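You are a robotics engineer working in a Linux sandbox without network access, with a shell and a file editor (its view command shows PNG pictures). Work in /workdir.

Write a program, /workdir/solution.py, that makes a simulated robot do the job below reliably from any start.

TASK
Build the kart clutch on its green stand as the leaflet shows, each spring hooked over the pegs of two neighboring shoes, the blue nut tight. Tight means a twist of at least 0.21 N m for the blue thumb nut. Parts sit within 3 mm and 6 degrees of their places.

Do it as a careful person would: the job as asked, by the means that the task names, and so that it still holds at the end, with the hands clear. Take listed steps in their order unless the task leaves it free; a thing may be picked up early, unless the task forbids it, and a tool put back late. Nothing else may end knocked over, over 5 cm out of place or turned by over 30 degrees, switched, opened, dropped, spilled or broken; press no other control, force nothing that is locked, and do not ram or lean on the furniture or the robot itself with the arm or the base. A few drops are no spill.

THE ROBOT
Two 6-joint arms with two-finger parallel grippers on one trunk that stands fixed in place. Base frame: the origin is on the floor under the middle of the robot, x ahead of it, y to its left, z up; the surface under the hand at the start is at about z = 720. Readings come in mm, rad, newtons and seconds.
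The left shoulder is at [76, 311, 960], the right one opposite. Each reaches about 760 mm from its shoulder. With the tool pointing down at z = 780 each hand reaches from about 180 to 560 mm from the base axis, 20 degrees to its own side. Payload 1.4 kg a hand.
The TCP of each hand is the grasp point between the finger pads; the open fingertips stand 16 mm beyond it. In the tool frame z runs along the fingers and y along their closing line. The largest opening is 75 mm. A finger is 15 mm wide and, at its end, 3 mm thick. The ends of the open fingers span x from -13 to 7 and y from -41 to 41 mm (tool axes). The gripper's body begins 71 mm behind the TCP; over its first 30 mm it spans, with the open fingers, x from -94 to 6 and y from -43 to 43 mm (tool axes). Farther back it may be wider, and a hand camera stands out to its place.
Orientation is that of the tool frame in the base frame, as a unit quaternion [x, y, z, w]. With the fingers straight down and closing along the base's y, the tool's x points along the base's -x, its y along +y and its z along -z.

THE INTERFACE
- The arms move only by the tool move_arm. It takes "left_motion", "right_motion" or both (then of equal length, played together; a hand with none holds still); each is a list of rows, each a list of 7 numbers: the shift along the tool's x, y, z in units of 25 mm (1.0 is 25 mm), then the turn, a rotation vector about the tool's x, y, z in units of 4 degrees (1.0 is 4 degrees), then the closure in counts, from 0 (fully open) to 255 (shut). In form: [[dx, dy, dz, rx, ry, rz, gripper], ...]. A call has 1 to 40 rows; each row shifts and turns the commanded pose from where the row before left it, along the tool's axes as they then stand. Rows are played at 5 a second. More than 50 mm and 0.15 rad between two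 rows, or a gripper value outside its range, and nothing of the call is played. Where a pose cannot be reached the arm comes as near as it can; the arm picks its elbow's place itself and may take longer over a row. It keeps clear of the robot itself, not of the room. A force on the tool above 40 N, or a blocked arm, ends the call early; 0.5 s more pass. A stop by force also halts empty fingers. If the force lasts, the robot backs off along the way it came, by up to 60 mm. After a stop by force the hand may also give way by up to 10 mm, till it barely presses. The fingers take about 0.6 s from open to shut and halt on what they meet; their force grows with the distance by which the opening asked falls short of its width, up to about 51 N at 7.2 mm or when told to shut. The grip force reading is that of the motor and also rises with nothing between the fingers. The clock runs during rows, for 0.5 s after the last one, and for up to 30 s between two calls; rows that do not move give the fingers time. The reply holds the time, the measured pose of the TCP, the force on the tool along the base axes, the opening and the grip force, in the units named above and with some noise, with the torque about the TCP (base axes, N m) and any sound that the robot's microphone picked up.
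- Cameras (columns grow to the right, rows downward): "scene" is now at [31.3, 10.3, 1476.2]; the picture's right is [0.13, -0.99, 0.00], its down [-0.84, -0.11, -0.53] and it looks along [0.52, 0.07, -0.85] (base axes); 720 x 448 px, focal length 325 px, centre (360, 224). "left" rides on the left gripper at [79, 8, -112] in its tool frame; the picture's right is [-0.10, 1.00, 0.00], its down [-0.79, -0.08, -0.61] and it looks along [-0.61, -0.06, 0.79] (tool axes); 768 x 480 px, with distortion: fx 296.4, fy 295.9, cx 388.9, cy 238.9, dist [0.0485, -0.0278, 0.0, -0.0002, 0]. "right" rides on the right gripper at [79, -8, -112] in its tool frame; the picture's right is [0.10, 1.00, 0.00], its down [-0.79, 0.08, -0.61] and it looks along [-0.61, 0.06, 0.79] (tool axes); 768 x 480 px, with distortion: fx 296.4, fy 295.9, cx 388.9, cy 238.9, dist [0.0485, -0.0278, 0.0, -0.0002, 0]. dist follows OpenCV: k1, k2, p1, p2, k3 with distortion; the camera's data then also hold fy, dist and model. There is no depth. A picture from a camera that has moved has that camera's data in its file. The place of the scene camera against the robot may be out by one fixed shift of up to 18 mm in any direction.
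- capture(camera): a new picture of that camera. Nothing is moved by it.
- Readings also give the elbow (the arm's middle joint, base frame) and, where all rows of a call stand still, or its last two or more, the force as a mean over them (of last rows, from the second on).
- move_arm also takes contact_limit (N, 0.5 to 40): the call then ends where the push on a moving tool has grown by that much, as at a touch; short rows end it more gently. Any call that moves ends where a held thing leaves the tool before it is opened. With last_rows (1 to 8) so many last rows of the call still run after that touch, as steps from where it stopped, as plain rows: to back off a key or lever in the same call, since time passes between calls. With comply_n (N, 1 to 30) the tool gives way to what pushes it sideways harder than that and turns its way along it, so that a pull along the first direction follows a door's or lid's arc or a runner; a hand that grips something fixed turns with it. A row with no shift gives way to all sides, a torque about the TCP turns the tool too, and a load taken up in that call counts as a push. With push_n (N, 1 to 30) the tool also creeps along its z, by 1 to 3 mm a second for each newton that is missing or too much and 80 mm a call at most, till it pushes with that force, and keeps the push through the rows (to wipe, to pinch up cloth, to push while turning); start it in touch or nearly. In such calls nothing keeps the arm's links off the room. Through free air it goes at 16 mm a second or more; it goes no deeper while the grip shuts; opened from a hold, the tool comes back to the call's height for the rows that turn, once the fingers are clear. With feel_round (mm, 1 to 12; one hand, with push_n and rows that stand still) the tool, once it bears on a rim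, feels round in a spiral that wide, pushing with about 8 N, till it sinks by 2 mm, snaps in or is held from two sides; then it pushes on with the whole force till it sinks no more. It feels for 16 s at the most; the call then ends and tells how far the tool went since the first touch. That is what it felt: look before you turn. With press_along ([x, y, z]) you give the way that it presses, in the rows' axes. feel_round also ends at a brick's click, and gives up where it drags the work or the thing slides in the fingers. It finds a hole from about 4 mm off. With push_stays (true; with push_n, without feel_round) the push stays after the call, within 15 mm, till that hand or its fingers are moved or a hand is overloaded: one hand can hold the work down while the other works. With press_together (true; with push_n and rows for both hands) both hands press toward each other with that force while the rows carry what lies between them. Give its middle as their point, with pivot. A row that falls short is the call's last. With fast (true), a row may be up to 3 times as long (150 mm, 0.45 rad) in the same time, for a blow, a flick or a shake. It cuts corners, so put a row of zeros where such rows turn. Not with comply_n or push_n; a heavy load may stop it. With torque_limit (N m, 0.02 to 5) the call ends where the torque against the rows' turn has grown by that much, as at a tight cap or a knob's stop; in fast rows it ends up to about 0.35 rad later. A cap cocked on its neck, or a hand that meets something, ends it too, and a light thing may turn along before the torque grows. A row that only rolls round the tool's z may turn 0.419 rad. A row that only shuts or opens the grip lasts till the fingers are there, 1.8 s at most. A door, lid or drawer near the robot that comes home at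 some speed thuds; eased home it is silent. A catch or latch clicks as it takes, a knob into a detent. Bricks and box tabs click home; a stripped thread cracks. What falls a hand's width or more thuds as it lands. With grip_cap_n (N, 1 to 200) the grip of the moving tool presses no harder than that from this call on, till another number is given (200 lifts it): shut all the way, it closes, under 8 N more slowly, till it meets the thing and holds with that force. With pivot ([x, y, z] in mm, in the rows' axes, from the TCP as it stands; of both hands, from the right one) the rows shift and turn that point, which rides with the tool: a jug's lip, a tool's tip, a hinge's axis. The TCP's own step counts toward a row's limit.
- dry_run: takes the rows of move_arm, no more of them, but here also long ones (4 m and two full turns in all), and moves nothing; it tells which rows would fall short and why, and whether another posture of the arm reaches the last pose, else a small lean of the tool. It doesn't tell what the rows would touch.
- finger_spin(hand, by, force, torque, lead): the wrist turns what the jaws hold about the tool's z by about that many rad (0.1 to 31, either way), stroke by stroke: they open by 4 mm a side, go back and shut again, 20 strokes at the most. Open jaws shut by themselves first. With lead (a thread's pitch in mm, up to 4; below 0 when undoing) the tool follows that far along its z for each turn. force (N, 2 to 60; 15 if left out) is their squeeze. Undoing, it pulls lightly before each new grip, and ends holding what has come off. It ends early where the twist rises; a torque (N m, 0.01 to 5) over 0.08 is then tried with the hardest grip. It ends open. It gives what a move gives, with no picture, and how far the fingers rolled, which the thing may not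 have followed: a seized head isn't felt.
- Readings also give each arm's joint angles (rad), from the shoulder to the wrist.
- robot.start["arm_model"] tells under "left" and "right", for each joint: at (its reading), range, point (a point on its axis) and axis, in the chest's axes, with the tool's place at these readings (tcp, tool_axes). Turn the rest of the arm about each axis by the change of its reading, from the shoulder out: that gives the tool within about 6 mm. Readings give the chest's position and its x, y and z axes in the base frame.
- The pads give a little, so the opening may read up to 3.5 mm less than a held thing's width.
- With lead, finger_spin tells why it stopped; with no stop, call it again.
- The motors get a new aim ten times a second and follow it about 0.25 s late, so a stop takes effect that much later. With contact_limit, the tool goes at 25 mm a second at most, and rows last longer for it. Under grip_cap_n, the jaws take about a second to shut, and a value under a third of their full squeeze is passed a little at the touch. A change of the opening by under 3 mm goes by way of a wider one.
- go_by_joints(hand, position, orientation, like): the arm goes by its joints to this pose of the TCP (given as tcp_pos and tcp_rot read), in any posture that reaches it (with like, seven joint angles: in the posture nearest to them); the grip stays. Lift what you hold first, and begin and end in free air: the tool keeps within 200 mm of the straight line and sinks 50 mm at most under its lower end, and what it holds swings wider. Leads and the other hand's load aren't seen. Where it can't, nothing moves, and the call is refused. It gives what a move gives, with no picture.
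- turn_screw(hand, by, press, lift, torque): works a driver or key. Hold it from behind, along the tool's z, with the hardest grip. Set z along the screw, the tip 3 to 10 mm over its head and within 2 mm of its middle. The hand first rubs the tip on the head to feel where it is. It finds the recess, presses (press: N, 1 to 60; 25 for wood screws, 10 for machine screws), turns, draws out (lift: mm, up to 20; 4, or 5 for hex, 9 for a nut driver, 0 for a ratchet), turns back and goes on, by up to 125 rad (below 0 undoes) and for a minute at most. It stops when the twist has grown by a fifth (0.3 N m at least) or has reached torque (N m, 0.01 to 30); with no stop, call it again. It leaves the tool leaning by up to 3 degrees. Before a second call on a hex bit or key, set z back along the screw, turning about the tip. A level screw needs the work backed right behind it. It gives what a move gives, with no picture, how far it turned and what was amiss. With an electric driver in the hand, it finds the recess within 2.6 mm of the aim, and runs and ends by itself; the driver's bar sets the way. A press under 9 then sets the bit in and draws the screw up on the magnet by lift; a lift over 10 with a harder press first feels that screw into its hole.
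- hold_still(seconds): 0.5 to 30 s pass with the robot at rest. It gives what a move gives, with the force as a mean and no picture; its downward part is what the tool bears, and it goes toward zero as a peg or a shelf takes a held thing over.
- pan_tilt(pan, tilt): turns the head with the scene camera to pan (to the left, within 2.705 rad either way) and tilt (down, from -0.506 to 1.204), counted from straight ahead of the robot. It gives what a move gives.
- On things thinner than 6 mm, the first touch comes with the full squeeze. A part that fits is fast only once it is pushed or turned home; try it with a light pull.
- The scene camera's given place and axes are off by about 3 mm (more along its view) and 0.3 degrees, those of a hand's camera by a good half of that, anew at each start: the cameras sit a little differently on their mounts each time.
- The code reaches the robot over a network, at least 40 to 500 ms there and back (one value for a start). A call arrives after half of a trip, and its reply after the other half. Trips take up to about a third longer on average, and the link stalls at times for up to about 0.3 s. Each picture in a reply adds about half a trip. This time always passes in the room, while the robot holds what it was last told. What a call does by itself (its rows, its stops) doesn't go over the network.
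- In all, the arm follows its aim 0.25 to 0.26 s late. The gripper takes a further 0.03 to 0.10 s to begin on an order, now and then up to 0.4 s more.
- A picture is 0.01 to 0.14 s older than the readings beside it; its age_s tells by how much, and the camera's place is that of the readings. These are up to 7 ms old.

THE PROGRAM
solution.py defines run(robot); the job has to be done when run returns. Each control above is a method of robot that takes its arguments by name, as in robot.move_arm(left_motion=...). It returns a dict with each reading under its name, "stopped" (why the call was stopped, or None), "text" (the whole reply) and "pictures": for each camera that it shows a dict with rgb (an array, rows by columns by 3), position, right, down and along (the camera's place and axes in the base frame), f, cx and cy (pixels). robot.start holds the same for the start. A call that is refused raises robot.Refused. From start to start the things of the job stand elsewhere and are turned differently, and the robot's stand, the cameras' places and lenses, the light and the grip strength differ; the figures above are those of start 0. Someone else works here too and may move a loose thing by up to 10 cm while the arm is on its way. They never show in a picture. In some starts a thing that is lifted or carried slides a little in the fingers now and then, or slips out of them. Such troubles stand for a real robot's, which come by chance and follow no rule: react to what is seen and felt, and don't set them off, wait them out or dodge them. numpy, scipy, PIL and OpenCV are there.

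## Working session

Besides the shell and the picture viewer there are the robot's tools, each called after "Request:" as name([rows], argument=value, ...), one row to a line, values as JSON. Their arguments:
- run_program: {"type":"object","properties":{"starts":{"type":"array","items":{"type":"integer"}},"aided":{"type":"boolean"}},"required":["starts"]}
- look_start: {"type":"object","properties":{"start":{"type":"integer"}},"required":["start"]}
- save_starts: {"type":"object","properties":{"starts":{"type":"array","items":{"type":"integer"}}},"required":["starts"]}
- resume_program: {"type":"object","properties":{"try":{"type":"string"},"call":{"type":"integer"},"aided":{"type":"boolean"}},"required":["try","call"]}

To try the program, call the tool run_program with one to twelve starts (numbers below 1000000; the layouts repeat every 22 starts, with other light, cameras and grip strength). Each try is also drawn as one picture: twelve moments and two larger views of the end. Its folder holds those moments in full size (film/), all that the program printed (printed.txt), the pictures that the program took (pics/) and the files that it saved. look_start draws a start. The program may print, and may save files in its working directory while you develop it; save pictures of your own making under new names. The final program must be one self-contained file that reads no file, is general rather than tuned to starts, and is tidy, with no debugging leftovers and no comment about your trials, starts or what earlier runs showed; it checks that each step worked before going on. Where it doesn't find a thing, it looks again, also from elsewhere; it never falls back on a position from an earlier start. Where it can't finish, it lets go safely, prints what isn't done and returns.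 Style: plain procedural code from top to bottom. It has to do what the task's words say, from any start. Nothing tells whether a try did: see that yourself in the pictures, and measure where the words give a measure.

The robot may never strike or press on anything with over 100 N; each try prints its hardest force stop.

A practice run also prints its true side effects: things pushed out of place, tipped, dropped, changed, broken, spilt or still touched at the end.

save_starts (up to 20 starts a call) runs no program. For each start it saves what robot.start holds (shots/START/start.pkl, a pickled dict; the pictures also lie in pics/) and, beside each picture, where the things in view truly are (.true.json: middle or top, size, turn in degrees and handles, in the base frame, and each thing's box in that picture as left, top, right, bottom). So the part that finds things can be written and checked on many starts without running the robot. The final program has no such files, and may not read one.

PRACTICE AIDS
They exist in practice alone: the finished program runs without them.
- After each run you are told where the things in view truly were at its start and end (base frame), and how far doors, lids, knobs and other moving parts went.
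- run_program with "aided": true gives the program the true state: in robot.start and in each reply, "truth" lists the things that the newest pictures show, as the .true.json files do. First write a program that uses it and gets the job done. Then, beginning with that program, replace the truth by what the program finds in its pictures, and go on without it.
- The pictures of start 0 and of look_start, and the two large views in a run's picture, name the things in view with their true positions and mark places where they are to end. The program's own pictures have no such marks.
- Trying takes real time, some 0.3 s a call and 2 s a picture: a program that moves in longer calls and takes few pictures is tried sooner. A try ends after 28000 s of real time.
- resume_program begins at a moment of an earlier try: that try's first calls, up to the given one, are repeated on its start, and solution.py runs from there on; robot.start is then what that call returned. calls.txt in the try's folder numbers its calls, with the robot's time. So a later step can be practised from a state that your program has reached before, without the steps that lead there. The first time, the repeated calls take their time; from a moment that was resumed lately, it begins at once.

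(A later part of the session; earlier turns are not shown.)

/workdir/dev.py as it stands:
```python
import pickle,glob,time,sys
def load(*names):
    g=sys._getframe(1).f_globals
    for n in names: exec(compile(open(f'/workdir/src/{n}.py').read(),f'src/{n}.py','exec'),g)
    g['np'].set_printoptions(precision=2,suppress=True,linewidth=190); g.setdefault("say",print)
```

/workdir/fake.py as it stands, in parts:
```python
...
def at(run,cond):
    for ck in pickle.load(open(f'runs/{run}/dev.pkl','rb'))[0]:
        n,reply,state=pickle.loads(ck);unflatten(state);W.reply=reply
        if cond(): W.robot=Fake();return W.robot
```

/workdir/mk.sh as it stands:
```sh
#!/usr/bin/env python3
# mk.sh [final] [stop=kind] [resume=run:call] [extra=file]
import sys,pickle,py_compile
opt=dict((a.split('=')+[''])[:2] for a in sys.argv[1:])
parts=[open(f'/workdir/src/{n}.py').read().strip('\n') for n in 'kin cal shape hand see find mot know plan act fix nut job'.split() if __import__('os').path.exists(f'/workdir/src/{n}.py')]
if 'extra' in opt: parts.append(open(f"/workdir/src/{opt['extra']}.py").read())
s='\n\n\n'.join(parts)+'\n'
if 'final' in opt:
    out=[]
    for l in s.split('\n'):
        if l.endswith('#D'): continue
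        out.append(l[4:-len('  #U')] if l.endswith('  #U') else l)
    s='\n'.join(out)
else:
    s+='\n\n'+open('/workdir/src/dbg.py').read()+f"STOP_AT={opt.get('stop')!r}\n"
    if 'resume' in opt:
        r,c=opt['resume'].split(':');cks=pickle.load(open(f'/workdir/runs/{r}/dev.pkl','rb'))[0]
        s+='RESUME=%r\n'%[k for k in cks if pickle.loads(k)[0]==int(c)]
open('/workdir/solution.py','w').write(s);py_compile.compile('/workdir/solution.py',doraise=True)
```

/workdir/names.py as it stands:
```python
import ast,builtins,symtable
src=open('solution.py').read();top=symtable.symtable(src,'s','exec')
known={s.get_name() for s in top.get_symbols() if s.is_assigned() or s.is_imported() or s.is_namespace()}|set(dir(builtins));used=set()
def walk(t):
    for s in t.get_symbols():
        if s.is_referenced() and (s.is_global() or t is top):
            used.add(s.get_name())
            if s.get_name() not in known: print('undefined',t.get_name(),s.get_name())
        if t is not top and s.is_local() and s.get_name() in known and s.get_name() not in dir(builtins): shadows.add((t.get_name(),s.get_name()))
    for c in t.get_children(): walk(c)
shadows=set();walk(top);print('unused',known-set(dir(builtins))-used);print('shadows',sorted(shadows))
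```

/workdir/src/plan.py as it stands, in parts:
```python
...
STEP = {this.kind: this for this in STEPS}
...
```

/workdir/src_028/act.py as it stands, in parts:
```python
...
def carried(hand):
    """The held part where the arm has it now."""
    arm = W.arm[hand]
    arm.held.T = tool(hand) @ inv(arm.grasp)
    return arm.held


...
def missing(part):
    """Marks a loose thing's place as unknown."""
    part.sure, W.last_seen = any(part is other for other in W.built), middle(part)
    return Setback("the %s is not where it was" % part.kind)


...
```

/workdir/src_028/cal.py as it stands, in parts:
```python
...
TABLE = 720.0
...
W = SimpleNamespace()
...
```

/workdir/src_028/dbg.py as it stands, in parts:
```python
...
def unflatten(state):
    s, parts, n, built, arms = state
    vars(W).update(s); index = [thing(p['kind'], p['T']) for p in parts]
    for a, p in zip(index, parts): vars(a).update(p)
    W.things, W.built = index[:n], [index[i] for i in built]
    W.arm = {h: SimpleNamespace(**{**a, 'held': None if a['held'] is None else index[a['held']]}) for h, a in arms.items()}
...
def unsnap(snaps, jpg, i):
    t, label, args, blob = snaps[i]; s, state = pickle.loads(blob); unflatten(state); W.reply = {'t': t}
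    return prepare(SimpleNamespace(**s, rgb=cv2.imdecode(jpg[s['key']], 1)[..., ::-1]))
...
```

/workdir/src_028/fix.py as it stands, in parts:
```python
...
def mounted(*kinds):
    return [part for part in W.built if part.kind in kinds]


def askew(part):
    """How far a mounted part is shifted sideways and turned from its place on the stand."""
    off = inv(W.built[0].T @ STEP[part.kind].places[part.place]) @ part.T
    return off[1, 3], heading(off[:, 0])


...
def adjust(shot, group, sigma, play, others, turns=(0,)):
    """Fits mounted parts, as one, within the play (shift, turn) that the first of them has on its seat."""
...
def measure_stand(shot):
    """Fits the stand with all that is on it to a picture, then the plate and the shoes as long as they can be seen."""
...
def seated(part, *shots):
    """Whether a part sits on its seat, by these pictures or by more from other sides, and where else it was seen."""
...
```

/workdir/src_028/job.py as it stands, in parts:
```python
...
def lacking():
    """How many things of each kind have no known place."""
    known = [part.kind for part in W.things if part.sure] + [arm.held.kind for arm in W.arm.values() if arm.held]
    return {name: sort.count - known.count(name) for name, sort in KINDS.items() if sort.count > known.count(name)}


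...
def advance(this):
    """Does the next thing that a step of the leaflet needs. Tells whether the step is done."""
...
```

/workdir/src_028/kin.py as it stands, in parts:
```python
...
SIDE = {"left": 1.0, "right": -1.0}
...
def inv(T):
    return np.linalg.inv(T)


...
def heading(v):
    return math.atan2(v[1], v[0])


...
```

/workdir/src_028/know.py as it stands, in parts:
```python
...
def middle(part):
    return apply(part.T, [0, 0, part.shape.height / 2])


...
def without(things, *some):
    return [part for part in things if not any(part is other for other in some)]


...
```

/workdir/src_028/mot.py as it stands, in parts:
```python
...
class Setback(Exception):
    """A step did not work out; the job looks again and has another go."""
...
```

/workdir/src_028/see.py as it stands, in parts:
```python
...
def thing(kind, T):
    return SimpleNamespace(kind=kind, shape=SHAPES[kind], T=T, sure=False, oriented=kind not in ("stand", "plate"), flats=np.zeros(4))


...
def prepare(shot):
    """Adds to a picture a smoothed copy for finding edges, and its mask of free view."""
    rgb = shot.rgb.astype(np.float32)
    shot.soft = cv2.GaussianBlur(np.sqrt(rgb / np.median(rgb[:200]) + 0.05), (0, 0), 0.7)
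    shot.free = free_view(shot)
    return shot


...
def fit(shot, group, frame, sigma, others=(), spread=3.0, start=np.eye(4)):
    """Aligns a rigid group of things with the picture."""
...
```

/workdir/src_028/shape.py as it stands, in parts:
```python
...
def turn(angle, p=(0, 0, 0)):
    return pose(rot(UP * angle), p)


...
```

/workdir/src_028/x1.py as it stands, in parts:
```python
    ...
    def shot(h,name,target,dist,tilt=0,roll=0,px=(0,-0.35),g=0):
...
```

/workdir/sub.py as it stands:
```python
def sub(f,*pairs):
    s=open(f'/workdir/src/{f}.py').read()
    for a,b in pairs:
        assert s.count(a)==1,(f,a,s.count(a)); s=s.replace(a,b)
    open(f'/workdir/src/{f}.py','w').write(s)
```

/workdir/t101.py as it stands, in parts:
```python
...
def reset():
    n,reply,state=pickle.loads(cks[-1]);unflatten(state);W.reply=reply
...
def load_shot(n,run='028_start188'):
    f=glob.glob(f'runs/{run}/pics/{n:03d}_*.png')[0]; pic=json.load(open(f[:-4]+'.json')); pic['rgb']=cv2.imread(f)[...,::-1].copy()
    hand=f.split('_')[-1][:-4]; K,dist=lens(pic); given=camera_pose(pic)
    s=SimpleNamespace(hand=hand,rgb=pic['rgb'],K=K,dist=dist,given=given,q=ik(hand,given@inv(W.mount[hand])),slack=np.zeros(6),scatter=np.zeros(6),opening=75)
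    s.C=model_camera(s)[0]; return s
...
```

```bash
cd /workdir; cat > t102.py <<'E'
from fake import *
import sys
say=lambda *a:None; show=lambda *a,**k:None
for run in sys.argv[1:]:
    snaps,jpg=pickle.load(open(f'runs/{run}/snaps.pkl','rb')); n=0; margins=[]
    for i,(t,label,args,blob) in enumerate(snaps):
        if label!='stand': continue
        unflatten(pickle.loads(blob)[1])
        if not mounted('plate') or mounted('guard'): continue
        s=unsnap(snaps,jpg,i); held=W.arm[s.hand].held
        measure_stand(s)
        g=mounted('plate','shoe','weight','spring'); others=without([carried(h) for h in SIDE if W.arm[h].held]+W.built,*g); out=[]
        for a in range(-10,11,2):
            mv,ag=fit(s,g,g[0].T,[1e-3,1e-3,1e-3,1e-5,1e-5,0.03],others,2.0,g[0].T@turn(math.radians(a))@inv(g[0].T))
            out.append((math.degrees(heading(mv[:,0])),ag))
        near=max([ag for a,ag in out if abs(a)<2],default=0); far,fa=max((ag,a) for a,ag in out if abs(a)>=2)
        n+=1; margins.append(near-far)
        if near-far<0.03: print(run,'t%.0f'%t,len(g),'held',held and held.kind,'near %.2f far %.2f at %.1f'%(near,far,fa),flush=True)
    print(run,n,np.percentile(margins,[0,5,25,50]),flush=True)
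E
(OMP_NUM_THREADS=1 timeout 500 python3 t102.py 027_start155 027_start159 027_start164 > v/a.txt 2>&1 &); OMP_NUM_THREADS=1 timeout 500 python3 t102.py 027_start171 027_start167 027_start161; sleep 5; cat v/a.txt
```

```text
 308   stand 0.69 [507.94 -39.34 720.33] [-0.89  0.67  0.33] [-0.08 -0.05 -0.75] yaws [-0.8] []
 339   stand 0.71 [508.45 -40.16 719.84] [ 0.82  0.37 -0.16] [ 0.04 -0.05  0.22] yaws [-0.1] []
027_start171 t339 1 held shoe near 0.54 far 0.52 at 6.7
 342   stand 0.70 [508.6  -39.71 719.95] [-0.43  0.14 -0.05] [ 0.05 -0.03 -0.01] yaws [0.5] []
027_start171 t342 1 held shoe near 0.51 far 0.51 at 6.5
 360   stand 0.71 [508.5  -40.21 719.75] [ 0.46 -0.13 -0.25] [ 0.07 -0.05 -0.04] yaws [0.2] []
027_start171 t360 1 held shoe near 0.56 far 0.55 at 6.4
 378   stand 0.62 [509.31 -40.08 719.88] [-0.08  0.79 -0.12] [ 0.09 -0.03 -0.  ] yaws [-0.  -0.2] [0.]
 407   stand 0.60 [507.58 -39.76 720.13] [-0.42 -1.54  0.13] [-0.07 -0.07  0.62] yaws [0.4 0.1] [-0.6]
027_start171 t407 2 held shoe near 0.65 far 0.63 at -2.8
 410   stand 0.62 [507.74 -39.73 720.13] [0.08 0.22 0.13] [-0.1  -0.01 -0.18] yaws [0.8 1. ] [-0.4]
027_start171 t410 2 held shoe near 0.63 far 0.62 at -2.2
 423   stand 0.56 [508.23 -39.54 720.02] [-0.2   0.48  0.02] [-0.09 -0.03 -0.08] yaws [ 0.3 -0.   0.6] [0.4 0.3]
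 488   stand 0.66 [507.69 -40.11 720.  ] [ 0.62 -0.43 -0.  ] [-0.15 -0.07 -0.24] yaws [0.3 0.4 1.1] [0.3 0.4]
 492   stand 0.66 [507.7  -39.84 720.12] [-0.26 -0.02  0.12] [-0.11 -0.03 -0.03] yaws [0.2 0.5 1.2] [0.3 0.3]
 513   stand 0.66 [508.   -39.36 720.2 ] [-0.43  0.27  0.2 ] [-0.08  0.01  0.18] yaws [ 0.3  0.7  1.3 -0.2] [0.3 0.4 0.5]
 734   stand 0.58 [506.8  -40.84 719.8 ] [ 1.43 -1.38 -0.2 ] [ 0.06 -0.01  0.17] yaws [ 0.3 -0.3  1.1 -0.5] [-0.4  0.3  0.5]
 738   stand 0.55 [507.84 -40.32 720.28] [-0.45  1.05  0.28] [ 0.06  0.02 -0.07] yaws [ 0.3 -0.2  0.9 -0.7] [-0.   0.4  0.5]
 750   stand 0.55 [508.4  -40.32 720.18] [0.   0.54 0.18] [ 0.08  0.   -0.1 ] yaws [ 0.3 -0.8  1.2 -0.2  1.2] [ 0.2  0.5  0.5 -0.3]
 777   stand 0.57 [507.86 -39.77 719.95] [-0.52 -0.6  -0.05] [ 0.14  0.05 -0.32] yaws [ 0.4  1.2  0.4 -0.7  0.7] [ 0.5  1.1  0.1 -0.2]
 781   stand 0.60 [508.32 -39.86 719.99] [ 0.12  0.48 -0.01] [0.15 0.07 0.09] yaws [ 0.4  2.5  2.5 -0.8  0.5] [ 0.5  1.1 -0.  -0.2]
 793   stand 0.61 [508.57 -39.26 719.97] [-0.59  0.29 -0.03] [0.12 0.06 0.08] yaws [ 0.3  2.1  1.6 -0.8  0.7] [ 0.6  1.1 -0.3 -0.3]
 821   stand 0.60 [508.18 -40.13 720.11] [ 0.86 -0.38  0.11] [ 0.09  0.02 -0.02] yaws [ 0.3  1.2  1.2 -0.2  0.9] [ 0.7  1.1 -0.2 -0.3]
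 824   stand 0.61 [508.77 -40.65 720.09] [0.57 0.53 0.09] [ 0.12  0.06 -0.13] yaws [ 0.3  0.8  1.  -0.   1. ] [ 0.7  1.1 -0.3 -0.4]
 834   stand 0.59 [508.25 -39.29 720.18] [-1.32 -0.46  0.18] [0.1  0.1  0.38] yaws [ 0.4  1.3 -0.5  0.1  1.2] [ 0.8  1.2 -0.2 -0.4]
 874   stand 0.61 [508.08 -40.24 720.15] [ 0.88 -0.2   0.15] [0.09 0.03 0.07] yaws [ 0.3  1.6  0.  -0.8  0.8] [ 0.8  1.1 -0.  -0.7]
 877   stand 0.61 [508.03 -39.93 720.19] [-0.3  -0.08  0.19] [0.12 0.03 0.03] yaws [ 0.3  1.6  0.9 -1.2  0.8] [ 0.7  1.1  0.  -0.7]
 895   stand 0.59 [507.96 -39.78 720.06] [-0.14 -0.03  0.06] [0.08 0.05 0.55] yaws [ 0.6  2.2  0.1 -0.8  0.7] [ 0.8  1.3  0.2 -0.5]
 916   stand 0.59 [508.21 -39.32 720.14] [-0.42  0.2   0.14] [ 0.15  0.06 -0.07] yaws [ 0.6  2.3  0.1 -0.8  1.1] [ 0.9  1.3 -0.2 -0.1]
1030   stand 0.66 [507.97 -39.5  720.28] [ 0.08 -0.04  0.28] [-0.04 -0.02 -0.39] yaws [0.7 1.  0.8 0.2 0.8] [ 0.8  1.2 -0.2  0.6]
1034   stand 0.71 [507.87 -39.78 720.24] [ 0.26 -0.19  0.24] [ 0.03 -0.03 -0.09] yaws [0.7 0.9 0.7 1.  0.8] [ 0.8  1.3 -0.1  0.9]
1052   stand 0.71 [508.11 -39.59 720.19] [-0.19  0.22  0.19] [ 0.05 -0.02 -0.23] yaws [0.7 1.1 0.8 0.9 0.9] [ 0.7  1.3 -0.   1.2]
1077   stand 0.62 [507.86 -41.23 720.51] [ 1.57 -0.18  0.51] [-0.05 -0.09  0.29] yaws [ 1.1  2.1  0.9  1.9 -1.7] [1.  1.6 1.2 1.1]
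1094   stand 0.64 [507.12 -39.97 719.99] [-1.2  -0.71 -0.01] [-0.03  0.    0.03] yaws [ 1.5  2.5 -0.2  2.6 -2.1] [1.3 1.  1.6 1.2]
1094   stand 0.68 [507.1  -39.97 720.05] [-0.01 -0.04  0.05] [-0.01 -0.   -0.03] yaws [ 1.5  2.5 -0.2  2.6 -2.1] [1.4 1.  1.7 1.2]
1099   stand 0.70 [507.84 -39.6  720.  ] [-0.32  0.7  -0.  ] [ 0.05  0.03 -0.03] yaws [ 1.7  2.6  0.4  3.1 -2.4] [1.6 1.  1.7 1.2]
1105   stand 0.68 [507.57 -39.38 720.12] [-0.21 -0.27  0.12] [ 0.05  0.05 -0.08] yaws [ 1.8  2.4  0.7  3.5 -2.5] [1.5 0.9 1.9 1.3]
1126   stand 0.63 [507.75 -39.71 720.12] [0.32 0.12 0.12] [ 0.09  0.04 -0.2 ] yaws [ 1.4  2.2  0.  -0.7 -3.1] [1.1 0.9 0.9 1. ]
1132   stand 0.67 [507.75 -40.22 720.12] [0.5  0.02 0.12] [ 0.06  0.02 -0.23] yaws [ 1.4  2.  -0.5 -1.6 -2.7] [1.  0.7 0.9 1. ]
1132   stand 0.68 [507.77 -40.19 720.11] [-0.04  0.01  0.11] [0.07 0.   0.11] yaws [ 1.3  1.8 -0.6 -1.7 -2.9] [0.9 0.7 0.8 0.9]
1166   stand 0.57 [507.23 -39.87 720.01] [-0.38 -0.56  0.01] [ 0.1  -0.04  0.25] yaws [ 1.4  0.6 -0.6 -0.8 -3.2] [0.9 1.1 0.8 0.8]
1169   stand 0.58 [507.52 -39.78 719.99] [-0.08  0.36 -0.01] [ 0.05 -0.04 -0.06] yaws [ 1.5  0.6 -0.6 -1.3 -3.1] [1.  1.3 0.5 0.9]
1186   stand 0.60 [507.49 -39.62 719.98] [-0.23 -0.11 -0.02] [ 0.12 -0.11  0.02] yaws [ 1.5  0.8 -0.5 -1.2 -3.6] [0.9 1.4 0.  0.9]
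1203   stand 0.61 [508.12 -39.13 720.06] [-0.43  0.63  0.06] [ 0.14 -0.06 -0.3 ] yaws [ 1.3  0.4 -0.6 -1.1 -3.2] [0.7 1.4 0.  0.9]
1270   stand 0.57 [507.41 -39.79 720.08] [ 0.76 -0.5   0.08] [-0.06  0.05  0.4 ] yaws [ 1.1  1.1 -1.3 -2.  -2.8] [ 0.8  1.4 -0.1  0.8]
1273   stand 0.59 [507.43 -39.79 720.06] [ 0.02 -0.01  0.06] [-0.03  0.07 -0.06] yaws [ 1.1  1.2 -1.2 -2.5 -3.2] [ 1.   1.4 -0.1  0.2]
1288   stand 0.58 [507.5  -38.83 720.11] [-0.96  0.04  0.11] [0.01 0.04 0.34] yaws [ 1.2  1.3 -1.5 -2.  -3.2] [1.  1.4 0.  0.4]
1355   stand 0.54 [507.53 -39.8  720.11] [ 0.97 -0.06  0.11] [ 0.06  0.03 -0.25] yaws [ 1.2  2.4 -0.5 -1.9 -3.2] [1.1 1.5 0.1 0.1]
1358   stand 0.54 [508.34 -39.49 720.16] [-0.28  0.73  0.16] [ 0.11  0.02 -0.22] yaws [ 1.3  3.  -0.2 -1.8 -3.5] [ 1.3  1.6 -0.1 -0.1]
1375   stand 0.53 [508.76 -39.4  720.04] [-0.03  0.45  0.04] [ 0.08  0.07 -0.33] yaws [ 1.   1.8 -0.7 -2.  -3.7] [ 1.1  1.4 -0.3 -0.2]
1451   stand 0.40 [509.74 -40.27 720.02] [0.86 1.01 0.02] [0.03 0.04 0.3 ] yaws [ 0.7  1.1  0.5 -2.  -4.4] [ 1.1  0.9 -0.4 -0.1]
027_start171 t1451 12 held spring near 0.41 far 0.41 at -3.5
1455   stand 0.64 [508.49 -39.38 719.95] [-1.   -1.2  -0.05] [-0.   -0.04 -0.38] yaws [ 0.4  0.7 -0.4 -1.2 -4.4] [ 0.5  0.9 -0.2  0.6]
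1470   stand 0.66 [509.13 -40.48 720.12] [1.03 0.61 0.12] [-0.   -0.08 -0.26] yaws [ 0.3  0.9 -0.8 -0.5 -4.8] [0.4 0.7 0.  0.1]
1488   stand 0.57 [507.66 -39.54 720.01] [-0.87 -1.39  0.01] [-0.06  0.    0.13] yaws [ 0.   0.8 -1.3 -2.2 -2.5] [ 0.3  0.4 -0.1  0.3]
1488   stand 0.62 [507.55 -39.52 720.07] [-0.02 -0.1   0.07] [-0.06  0.    0.19] yaws [-0.1  0.6 -1.6 -2.5 -2.6] [ 0.2  0.1 -0.1  0.1]
1522   stand 0.66 [507.65 -39.77 720.16] [ 0.21 -0.03  0.16] [ 0.07 -0.04 -0.16] yaws [ 0.   0.3 -0.8 -1.6 -3.1] [ 0.3  0.3 -0.1  0.4]
1526   stand 0.67 [508.17 -39.27 720.19] [-0.51  0.56  0.19] [ 0.04 -0.04 -0.05] yaws [-0.   0.1 -0.6 -1.6 -3.7] [ 0.2  0.5 -0.2  0.4]
1540   stand 0.65 [508.4  -40.29 720.47] [1.06 0.24 0.47] [ 0.02 -0.01 -0.07] yaws [-0.  -0.2 -0.3 -0.5 -2.4] [0.2 0.5 0.3 0.8]
1568   stand 0.65 [507.88 -40.62 720.03] [ 0.32 -0.57  0.03] [ 0.04 -0.01  0.12] yaws [-0.2 -0.  -0.2 -1.6 -3.6] [ 0.   0.2 -0.4  0.5]
1571   stand 0.67 [508.14 -40.19 719.95] [-0.46  0.26 -0.05] [ 0.04 -0.03  0.16] yaws [-0.3 -0.1 -0.3 -2.1 -3.2] [-0.   0.2 -0.6  0.7]
027_start171 55 [-0.    0.01  0.13  0.17]
 254   stand 0.68 [448.84 103.06 720.44] [-0.6   0.3   0.44] [0.05 0.09 0.04] yaws [0.1] []
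 280   stand 0.72 [449.59 102.38 719.88] [ 0.52  0.75 -0.12] [ 0.05 -0.05 -0.09] yaws [0.9] []
027_start167 t280 1 held shoe near 0.55 far 0.55 at -2.0
 282   stand 0.71 [449.68 102.91 719.87] [-0.51  0.11 -0.13] [ 0.03 -0.04  0.03] yaws [0.8] []
 237   stand 0.68 [460.38 134.61 720.08] [-0.16 -0.1   0.08] [ 0.09 -0.08 -0.06] yaws [-1.3] []
027_start155 t237 1 held None near 0.63 far 0.60 at -6.1
 270   stand 0.72 [460.82 135.74 720.13] [-1.13  0.56  0.13] [-0.07 -0.07  0.05] yaws [-1.2] []
027_start155 t270 1 held shoe near 0.74 far 0.73 at -6.5
 272   stand 0.69 [460.57 135.53 720.13] [ 0.21 -0.23  0.13] [-0.07 -0.08  0.13] yaws [-1.2] []
027_start155 t272 1 held shoe near 0.73 far 0.73 at 3.0
 288   stand 0.69 [460.27 135.86 720.12] [-0.25 -0.26  0.12] [-0.12  0.    0.03] yaws [-1.1] []
027_start155 t288 1 held shoe near 0.70 far 0.70 at 2.5
 313   stand 0.71 [460.62 135.64 720.14] [0.18 0.33 0.14] [-0.09 -0.02  0.04] yaws [-1.1] []
027_start155 t313 1 held shoe near 0.75 far 0.74 at 2.3
 338   stand 0.69 [460.49 135.56 720.13] [ 0.09 -0.12  0.13] [-0.1  -0.01 -0.06] yaws [-1.6] []
027_start155 t338 1 held shoe near 0.69 far 0.69 at 3.4
 362   stand 0.70 [460.79 136.19 720.12] [-0.65  0.26  0.12] [-0.09 -0.02  0.12] yaws [-1.7] []
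027_start155 t362 1 held shoe near 0.75 far 0.75 at 2.8
 390   stand 0.68 [459.89 135.09 720.1 ] [ 1.02 -0.87  0.1 ] [-0.07 -0.11 -0.33] yaws [-2.1 -2.8] [-1.4]
 417   stand 0.73 [459.8  135.49 720.09] [-0.33 -0.17  0.09] [-0.01 -0.04  0.28] yaws [-2.  -2.6] [-1.3]
 419   stand 0.69 [460.11 135.88 720.19] [-0.32  0.25  0.19] [ 0.03  0.03 -0.  ] yaws [-2.  -2.5] [-1.3]
 436   stand 0.70 [460.15 135.94 720.18] [-0.11  0.03  0.18] [ 0.03 -0.01 -0.03] yaws [-2.  -2.6] [-1.3]
 448   stand 0.69 [460.64 135.15 720.21] [0.8  0.48 0.21] [ 0.08  0.02 -0.25] yaws [-2.1 -2.6 -2.1] [-1.2 -1.6]
 527   stand 0.67 [461.66 135.26 719.9 ] [-0.15  0.98 -0.1 ] [0.11 0.02 0.17] yaws [-2.  -2.7 -2.2] [-0.4 -2. ]
 530   stand 0.69 [462.04 135.21 719.9 ] [ 0.02  0.48 -0.1 ] [ 0.05  0.   -0.  ] yaws [-1.8 -2.5 -2. ] [-0.2 -1.9]
 542   stand 0.62 [461.36 135.12 720.01] [ 0.08 -0.73  0.01] [ 0.11 -0.03 -0.03] yaws [-2.1 -2.4 -1.4 -2.2] [-0.4 -1.8 -1.9]
 577   stand 0.63 [461.75 136.23 720.22] [-1.02  0.52  0.22] [-0.08  0.07 -0.59] yaws [-1.8 -2.2 -1.7 -1. ] [-0.3 -2.1 -1. ]
 580   stand 0.66 [461.2  137.35 720.39] [-1.05 -0.6   0.39] [-0.08  0.06  0.09] yaws [-2.  -3.5 -0.9 -1.4] [-0.6 -1.9 -0.8]
 598   stand 0.68 [462.01 136.72 720.29] [0.58 0.79 0.29] [-0.04  0.07  0.18] yaws [-1.5 -1.5 -0.5 -1. ] [-0.7 -1.2 -0.7]
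 627   stand 0.61 [461.51 138.62 720.22] [-1.83 -0.66  0.22] [0.04 0.1  0.  ] yaws [-1.4 -0.9  0.3 -0.6 -0.9] [-0.5 -0.  -1.  -1. ]
 665   stand 0.63 [460.74 135.74 719.95] [ 2.7  -0.54 -0.05] [-0.04 -0.11 -0.13] yaws [-1.1 -1.  -0.8 -0.4 -0.9] [ 0.1 -0.2 -0.9 -1.1]
 668   stand 0.68 [460.46 135.51 720.14] [ 0.2  -0.28  0.14] [-0.   -0.13 -0.02] yaws [-1.1 -1.1 -0.9 -0.4 -0.9] [ 0.  -0.1 -1.  -1.2]
 685   stand 0.67 [460.5  135.44 720.22] [0.16 0.02 0.22] [ 0.02 -0.04 -0.43] yaws [-1.3 -1.2 -1.  -0.5 -1.1] [-0.  -0.2 -1.1 -1.3]
 697   stand 0.69 [460.86 135.25 720.21] [0.14 0.38 0.21] [ 0.02 -0.07  0.15] yaws [-1.3 -1.3 -1.3 -0.7 -1.3] [-0.1 -0.2 -1.1 -1.3]
 778   stand 0.71 [461.49 135.33 719.99] [-0.04  0.72 -0.01] [-0.06  0.    0.  ] yaws [-1.3 -1.1 -0.5 -1.  -1.6] [-0.1 -0.2 -1.2 -1.2]
 781   stand 0.71 [461.4  135.5  719.97] [-0.16 -0.1  -0.03] [-0.07  0.    0.01] yaws [-1.4 -0.9 -0.6 -1.  -1.7] [-0.1 -0.2 -1.2 -1.1]
 798   stand 0.71 [461.41 135.57 720.07] [-0.09  0.07  0.07] [-0.13 -0.02  0.41] yaws [-1.4 -1.3 -0.5 -1.1 -1.7] [-0.3 -0.1 -1.2 -1. ]
 823   stand 0.73 [461.1  135.07 720.04] [ 0.46 -0.33  0.04] [-0.09 -0.08  0.59] yaws [-1.3 -0.8 -0.3 -0.9 -1.7] [-0.2  0.  -1.2 -0.9]
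 843   stand 0.72 [460.65 135.11 720.17] [-0.01 -0.49  0.17] [-0.05 -0.06  0.07] yaws [-1.2 -0.5 -0.3 -1.  -2.2] [-0.2  0.1 -1.  -0.8]
 937   stand 0.71 [461.2  135.16 720.14] [0.05 0.44 0.14] [ 0.05  0.05 -0.15] yaws [-1.1 -0.7  0.2 -0.3 -1.4] [-0.1 -0.1 -1.1 -0.8]
 940   stand 0.72 [461.2  135.27 720.15] [-0.12 -0.01  0.15] [ 0.06  0.05 -0.03] yaws [-1.1 -0.5 -0.  -0.4 -1.4] [-0.  -0.1 -1.  -0.8]
 957   stand 0.71 [460.88 134.85 720.1 ] [ 0.45 -0.24  0.1 ] [-0.    0.06 -0.16] yaws [-1.1 -0.8  0.2 -0.4 -1.4] [-0.1 -0.2 -1.  -0.8]
 968   stand 0.72 [460.7  134.37 720.17] [ 0.47 -0.2   0.17] [0.03 0.05 0.03] yaws [-1.1 -0.6  0.1 -0.2 -1.5] [-0.  -0.3 -1.  -0.8]
1057   stand 0.68 [460.92 135.47 720.12] [-1.24  0.14  0.12] [ 0.07 -0.08 -0.06] yaws [-1.  -0.7  0.2 -0.5 -1.4] [ 0.1  0.2 -1.  -1. ]
1060   stand 0.69 [460.83 135.16 720.13] [ 0.33 -0.09  0.13] [ 0.08 -0.07 -0.03] yaws [-0.9 -0.7  0.4 -0.4 -1.2] [ 0.1  0.3 -1.  -1. ]
1077   stand 0.69 [461.02 135.16 720.02] [-0.06  0.2   0.02] [ 0.07 -0.12 -0.06] yaws [-1.  -0.7  0.  -0.5 -1.5] [ 0.2  0.3 -1.1 -1.1]
1086   stand 0.57 [460.58 136.41 720.07] [-1.17 -0.45  0.07] [ 0.03 -0.05  0.74] yaws [ 0.3  0.8  1.9 -3.7 -1.3] [ 1.   1.1  0.3 -0.2]
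1096   stand 0.76 [460.86 135.76 719.98] [ 0.68  0.26 -0.02] [ 0.07 -0.01 -0.21] yaws [ 0.6  1.5  1.7 -3.3  0.2] [1.  1.  0.4 0.4]
1096   stand 0.79 [460.87 135.81 720.03] [-0.06 -0.    0.03] [ 0.07 -0.01 -0.08] yaws [ 0.7  1.6  1.8 -3.2  0.4] [1.1 1.  0.5 0.6]
1174   stand 0.66 [460.47 135.32 720.14] [ 0.43 -0.39  0.14] [ 0.09 -0.08 -0.39] yaws [ 0.7  1.1  1.6 -3.4  0.7] [1.1 1.3 0.7 0.6]
1176   stand 0.67 [460.37 135.49 720.12] [-0.13 -0.06  0.12] [ 0.05 -0.05 -0.09] yaws [ 0.8  1.3  1.6 -3.4  1.2] [1.1 1.3 0.7 0.7]
1188   stand 0.67 [460.3  135.58 720.14] [-0.07 -0.11  0.14] [ 0.07 -0.04 -0.15] yaws [ 0.6  1.1  1.5 -3.5  0.1] [1.1 1.3 0.6 0.3]
1270   stand 0.69 [460.88 135.24 719.98] [ 0.38  0.6  -0.02] [0.06 0.03 0.19] yaws [ 0.6  1.4  2.1 -3.6  0.2] [1.2 0.9 0.6 0.3]
1273   stand 0.69 [460.73 135.11 720.07] [ 0.11 -0.15  0.07] [ 0.07  0.01 -0.03] yaws [ 0.6  1.   2.3 -3.7  0.1] [1.3 0.8 0.6 0.2]
1294   stand 0.68 [460.7  135.2  720.15] [-0.05  0.    0.15] [ 0.02  0.05 -0.27] yaws [ 0.4  0.8  1.9 -3.9 -0. ] [1.1 0.6 0.5 0.2]
1375   stand 0.70 [461.   135.42 720.15] [-0.36  0.34  0.15] [-0.02 -0.06  0.22] yaws [ 0.2  0.8  1.8 -3.6  0.4] [0.8 0.6 0.6 0.1]
1378   stand 0.69 [461.04 135.38 720.2 ] [0.08 0.   0.2 ] [ 0.03 -0.02  0.05] yaws [ 0.1  0.3  1.8 -3.7 -0.4] [0.5 0.5 0.6 0.3]
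1392   stand 0.70 [460.95 135.35 720.09] [ 0.02 -0.05  0.09] [-0.02 -0.04 -0.08] yaws [ 0.1  0.7  1.7 -3.7 -0.3] [0.4 0.5 0.3 0.3]
1472   stand 0.67 [460.28 135.59 720.05] [-0.27 -0.69  0.05] [-0.02 -0.09 -0.08] yaws [-0.   0.5  0.3 -3.8 -0.8] [ 0.5  0.6  0.3 -0.3]
1475   stand 0.68 [460.42 135.44 720.08] [0.13 0.14 0.08] [-0.02 -0.09  0.06] yaws [-0.1  0.6  0.7 -3.8 -0.4] [ 0.5  0.9  0.1 -0.4]
1494   stand 0.68 [460.76 134.82 720.14] [0.6  0.39 0.14] [-0.03 -0.08 -0.1 ] yaws [-0.2  0.2  1.1 -4.  -0.9] [ 0.5  0.8  0.  -0.5]
1504   stand 0.72 [461.4  135.42 720.02] [-0.53  0.6   0.02] [-0.02  0.02  0.23] yaws [-0.2  0.9  1.2 -3.4 -0.8] [ 0.5  0.6  0.  -0.5]
1504   stand 0.73 [461.37 135.44 720.03] [-0.03 -0.03  0.03] [-0.02  0.01  0.02] yaws [-0.3  0.9  1.1 -3.4 -0.9] [ 0.5  0.5  0.  -0.5]
1530   stand 0.68 [460.31 135.17 720.06] [ 0.28 -1.11  0.06] [ 0.03 -0.02 -0.05] yaws [-0.3  0.2  1.2 -4.1 -0.6] [ 0.7  0.7  0.1 -0.5]
1533   stand 0.68 [460.43 135.44 720.06] [-0.25  0.11  0.06] [0.04 0.02 0.  ] yaws [-0.3  0.2  1.1 -4.2 -0.8] [ 0.7  0.7  0.  -0.6]
1550   stand 0.69 [460.06 135.55 720.04] [-0.09 -0.36  0.04] [0.02 0.03 0.02] yaws [-0.3  0.1  1.7 -4.2 -0.8] [ 0.7  0.7  0.  -0.6]
1563   stand 0.68 [461.1  135.26 720.15] [0.21 1.   0.15] [ 0.07 -0.01 -0.05] yaws [-0.3  0.3  2.3 -4.1 -1. ] [ 0.7  0.7  0.  -0.7]
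1644   stand 0.68 [460.27 135.54 719.96] [-0.22 -0.86 -0.04] [0.05 0.01 0.05] yaws [-0.3  0.1  0.9 -4.3 -1.9] [ 0.7 -0.1 -0.1 -0.8]
1647   stand 0.69 [460.53 135.62 720.09] [-0.05  0.27  0.09] [0.03 0.04 0.06] yaws [-0.3  0.2 -1.  -4.4 -2.1] [ 0.7 -0.3 -0.1 -0.9]
027_start155 58 [-0.    0.    0.15  0.19]
 299   stand 0.63 [466.84  45.26 719.82] [ 0.84 -0.62 -0.18] [ 0.02 -0.05  0.01] yaws [-0.3] []
 334   stand 0.67 [469.09  45.48 720.31] [-0.19  2.17  0.31] [ 0.1   0.01 -0.13] yaws [1.3] []
027_start159 t334 1 held shoe near 0.53 far 0.52 at -7.1
 337   stand 0.73 [467.62  44.98 719.82] [ 0.49 -1.41 -0.18] [ 0.04 -0.03  0.04] yaws [2.1] []
027_start159 t337 1 held shoe near 0.51 far 0.51 at 6.4
Traceback (most recent call last):
  File "/workdir/t102.py", line 16, in <module>
    near=max([ag for a,ag in out if abs(a)<2],default=0); far,fa=max((ag,a) for a,ag in out if abs(a)>=2)
                                                                 ~~~^^^^^^^^^^^^^^^^^^^^^^^^^^^^^^^^^^^^^
ValueError: max() iterable argument is empty
```

```bash
cd /workdir && python3 - <<'E'
from sub import sub
sub('fix',('''        turns = np.radians([0, -2, 2, -4, 4, -6, 6][:1 if W.arm[shot.hand].held else 3 if mounted("shoe") else 7])
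        adjust(shot, mounted("plate", "shoe", "weight", "spring"), (1e-3, 0.03), (0, 0.15), others + W.built, turns)
''','''        reach = 10 if mounted("shoe") else 0 if W.arm[shot.hand].held else 6
        turns = np.radians(np.arange(-reach, reach + 1, 2))
        adjust(shot, mounted("plate", "shoe", "weight", "spring"), (1e-3, 0.03), (0, 0.19), others + W.built, turns)
'''),
('''    """Fits the stand with all that is on it to a picture, then the plate and the shoes as long as they can be seen."""''',
'''    """Fits the stand with all that is on it to a picture, then the plate and the shoes as long as they can be seen.
    Any touch can turn the plate through all its play, so it is tried in several turns."""'''))
sub('job',('''    raise Setback("the %s cannot be found" % name)


def follow_fall(seats):
    """A part that has slipped out is first looked for below the hand: on an open seat, if there is one."""
    part, W.fallen = W.fallen, None
    part.T = turn(0, np.r_[middle(part)[:2], TABLE])
    W.things.append(part)
''','''    if W.built and W.last_seen is not None:
        W.fallen = thing(name, turn(0, W.last_seen))
    raise Setback("the %s cannot be found" % name)


def follow_fall(seats):
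    """A part that has slipped out, or is nowhere on the bench, is looked for below where it last was: on an open seat, if there is one."""
    part, W.fallen = W.fallen, None
    part.T, part.sure = turn(0, np.r_[middle(part)[:2], TABLE]), True
    W.things = [other for other in W.things if other.sure or other.kind != part.kind] + [part]
'''))
sub('mot',('fallen: a part that has just slipped."""','fallen: a part that may lie on a seat."""'))
E
grep -n "may lie on a seat" src/mot.py | awk '{print length($0)}'; grep -n "nowhere on the bench" src/job.py | awk '{print length($0)}'
cat > t103.py <<'E'
import fake; fake.say=lambda *a:None
from t101 import *
import time
reset()
part=[p for p in mounted('weight') if middle(p)[1]>165][0]
fake.inspect=lambda *a:iter(())
for n,o in ((355,8),(357,8),(364,14),(367,75),(369,75),(371,75),(373,75)):
    s=load_shot(n); s.opening=o; prepare(s); t=time.time()
    ok=seated(part,s)[0]
    print(n,ok,np.degrees([askew(p)[1] for p in mounted('plate','shoe')]).round(1),'%.1fs'%(time.time()-t))
E
python3 t103.py
```

```text
142
142
['stand', 'spacer', 'plate', 'shoe', 'shoe', 'shoe', 'shoe', 'weight', 'weight', 'weight', 'weight']
355 False [ 0.1 -1.8 -0.9  0.3  2.6] 1.2s
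357 False [ 0.  -1.8 -0.8  0.2  2.6] 1.1s
364 True [ -7.9  -9.5 -12.2  -7.5  -4.5] 1.2s
367 True [ -7.8  -9.7 -12.   -6.9  -6.7] 1.3s
369 True [ -7.7  -8.8 -12.   -7.2  -6.2] 1.3s
371 True [ -7.6  -8.8 -11.4  -6.7  -6.2] 1.3s
373 True [ -7.5  -8.4 -11.4  -7.5  -5.9] 1.2s
```

```bash
cd /workdir && python3 - <<'E'
from sub import sub
sub('job',('"""A part that has slipped out, or is nowhere on the bench, is looked for below where it last was: on an open seat, if there is one."""',
'"""Looks for a part that has slipped out, or is nowhere on the bench, on the open seat below where it last was, if there is one."""'))
sub('mot',('fallen: a part that may lie on a seat."""','fallen: a part that may be on a seat."""'))
E
./mk.sh final && python3 names.py | head -1; awk 'length>140' solution.py | wc -l; awk 'length>140' solution.py | cut -c1-170; sed -n 1,60p solution.py
```

```text
unused {'run', 'ConvexHull'}
0
"""Builds the kart clutch on its stand.

The arms are first calibrated against the grain of the bench. The things are found by their colours and measured by fitting their edges
to the hands' pictures. Then the parts are taken one by one in the leaflet's order, set on, and looked at before the next one is taken.
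Lengths are in mm, angles in rad, and a pose is a 4 x 4 matrix in the base frame.
"""
import itertools
import math
from types import SimpleNamespace

import cv2
import numpy as np
from scipy.spatial import ConvexHull
from scipy.spatial.distance import cdist
from scipy.spatial.transform import Rotation

# ---- Poses and kinematics ----

SIDE = {"left": 1.0, "right": -1.0}
LIMITS = np.array([[-2.583, 3.019], [-1.535, 2.059], [0.035, 3.054], [-1.535, 1.535], [0.035, 3.106], [-2.059, 2.059]])
UP = np.array([0.0, 0.0, 1.0])


def unit(v):
    v = np.asarray(v, float)
    return v / np.linalg.norm(v)


def rot(v):
    return cv2.Rodrigues(np.asarray(v, float))[0]


def rotvec(R):
    return Rotation.from_matrix(R).as_rotvec()


def pose(R=None, p=(0, 0, 0)):
    T = np.eye(4)
    if R is not None:
        T[:3, :3] = R
    T[:3, 3] = p
    return T


def inv(T):
    return np.linalg.inv(T)


def apply(T, pts):
    return np.asarray(pts, float) @ T[:3, :3].T + T[:3, 3]


def shifted(T, by):
    return pose(T[:3, :3], T[:3, 3] + by)


def heading(v):
    return math.atan2(v[1], v[0])
```

```bash
cd /workdir && grep -n "ConvexHull" src/*.py *.py | grep -v "^t[0-9]\|^final\|^ed" | cut -c1-140; cat > t104.py <<'E'
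import fake; fake.say=lambda *a:None
from fake import *
at('029_start188',lambda:len(mounted('weight'))==4)
part=mounted('weight')[-1]; W.built=without(W.built,part); missing(part)
fake.wide_views=lambda:iter(())
for k in range(4):
    try: print(advance(STEP['weight']))
    except Setback as e: print(k,e,[(p.sure,middle(p).round()) for p in W.things if p.kind=='weight' and p.T[2,3]<750 or p.kind=='weight' and not p.sure],lacking())
fake.seated=lambda *a:(True,None)
for k in range(2):
    try: print(advance(STEP['weight']))
    except Setback as e: print(k,e)
print(lacking(),len(mounted('weight')),sum(p.kind=='weight' for p in W.things))
E
python3 t104.py 2>&1 | tail -12 | cut -c1-200
```

```text
src/hand.py:15:FACES = [np.unique(ConvexHull(piece).equations.round(6), axis=0) for piece in FINGER + BODY]
src/kin.py:13:from scipy.spatial import ConvexHull
solution.py:13:from scipy.spatial import ConvexHull
solution.py:469:FACES = [np.unique(ConvexHull(piece).equations.round(6), axis=0) for piece in FINGER + BODY]
Traceback (most recent call last):
  File "/workdir/t104.py", line 7, in <module>
    try: print(advance(STEP['weight']))
               ~~~~~~~^^^^^^^^^^^^^^^^
  File "src/job.py", line 86, in advance
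    elif W.fallen:
         ^^^^^^^^
AttributeError: 'types.SimpleNamespace' object has no attribute 'fallen'
```

```bash
cd /workdir && sed -i 's/^fake.wide_views/W.fallen=None; fake.wide_views/' t104.py && python3 t104.py 2>&1 | tail -12 | cut -c1-200
```

```text
0 the weight cannot be found [(False, array([452., 176., 776.]))] {'weight': 1}
1 the weight is not where it was [(False, array([452., 176., 776.]))] {'weight': 1}
2 the weight cannot be found [(False, array([452., 176., 776.]))] {'weight': 1}
3 the weight is not where it was [(False, array([452., 176., 776.]))] {'weight': 1}
0 the weight cannot be found
True
{} 4 4
```

```bash
cd /workdir && ./mk.sh final && cp -r src src_030 && cp solution.py final_030.py && md5sum solution.py
```

```text
537ccf6e4f845d4a3e1ce05ccad2176e  solution.py
```

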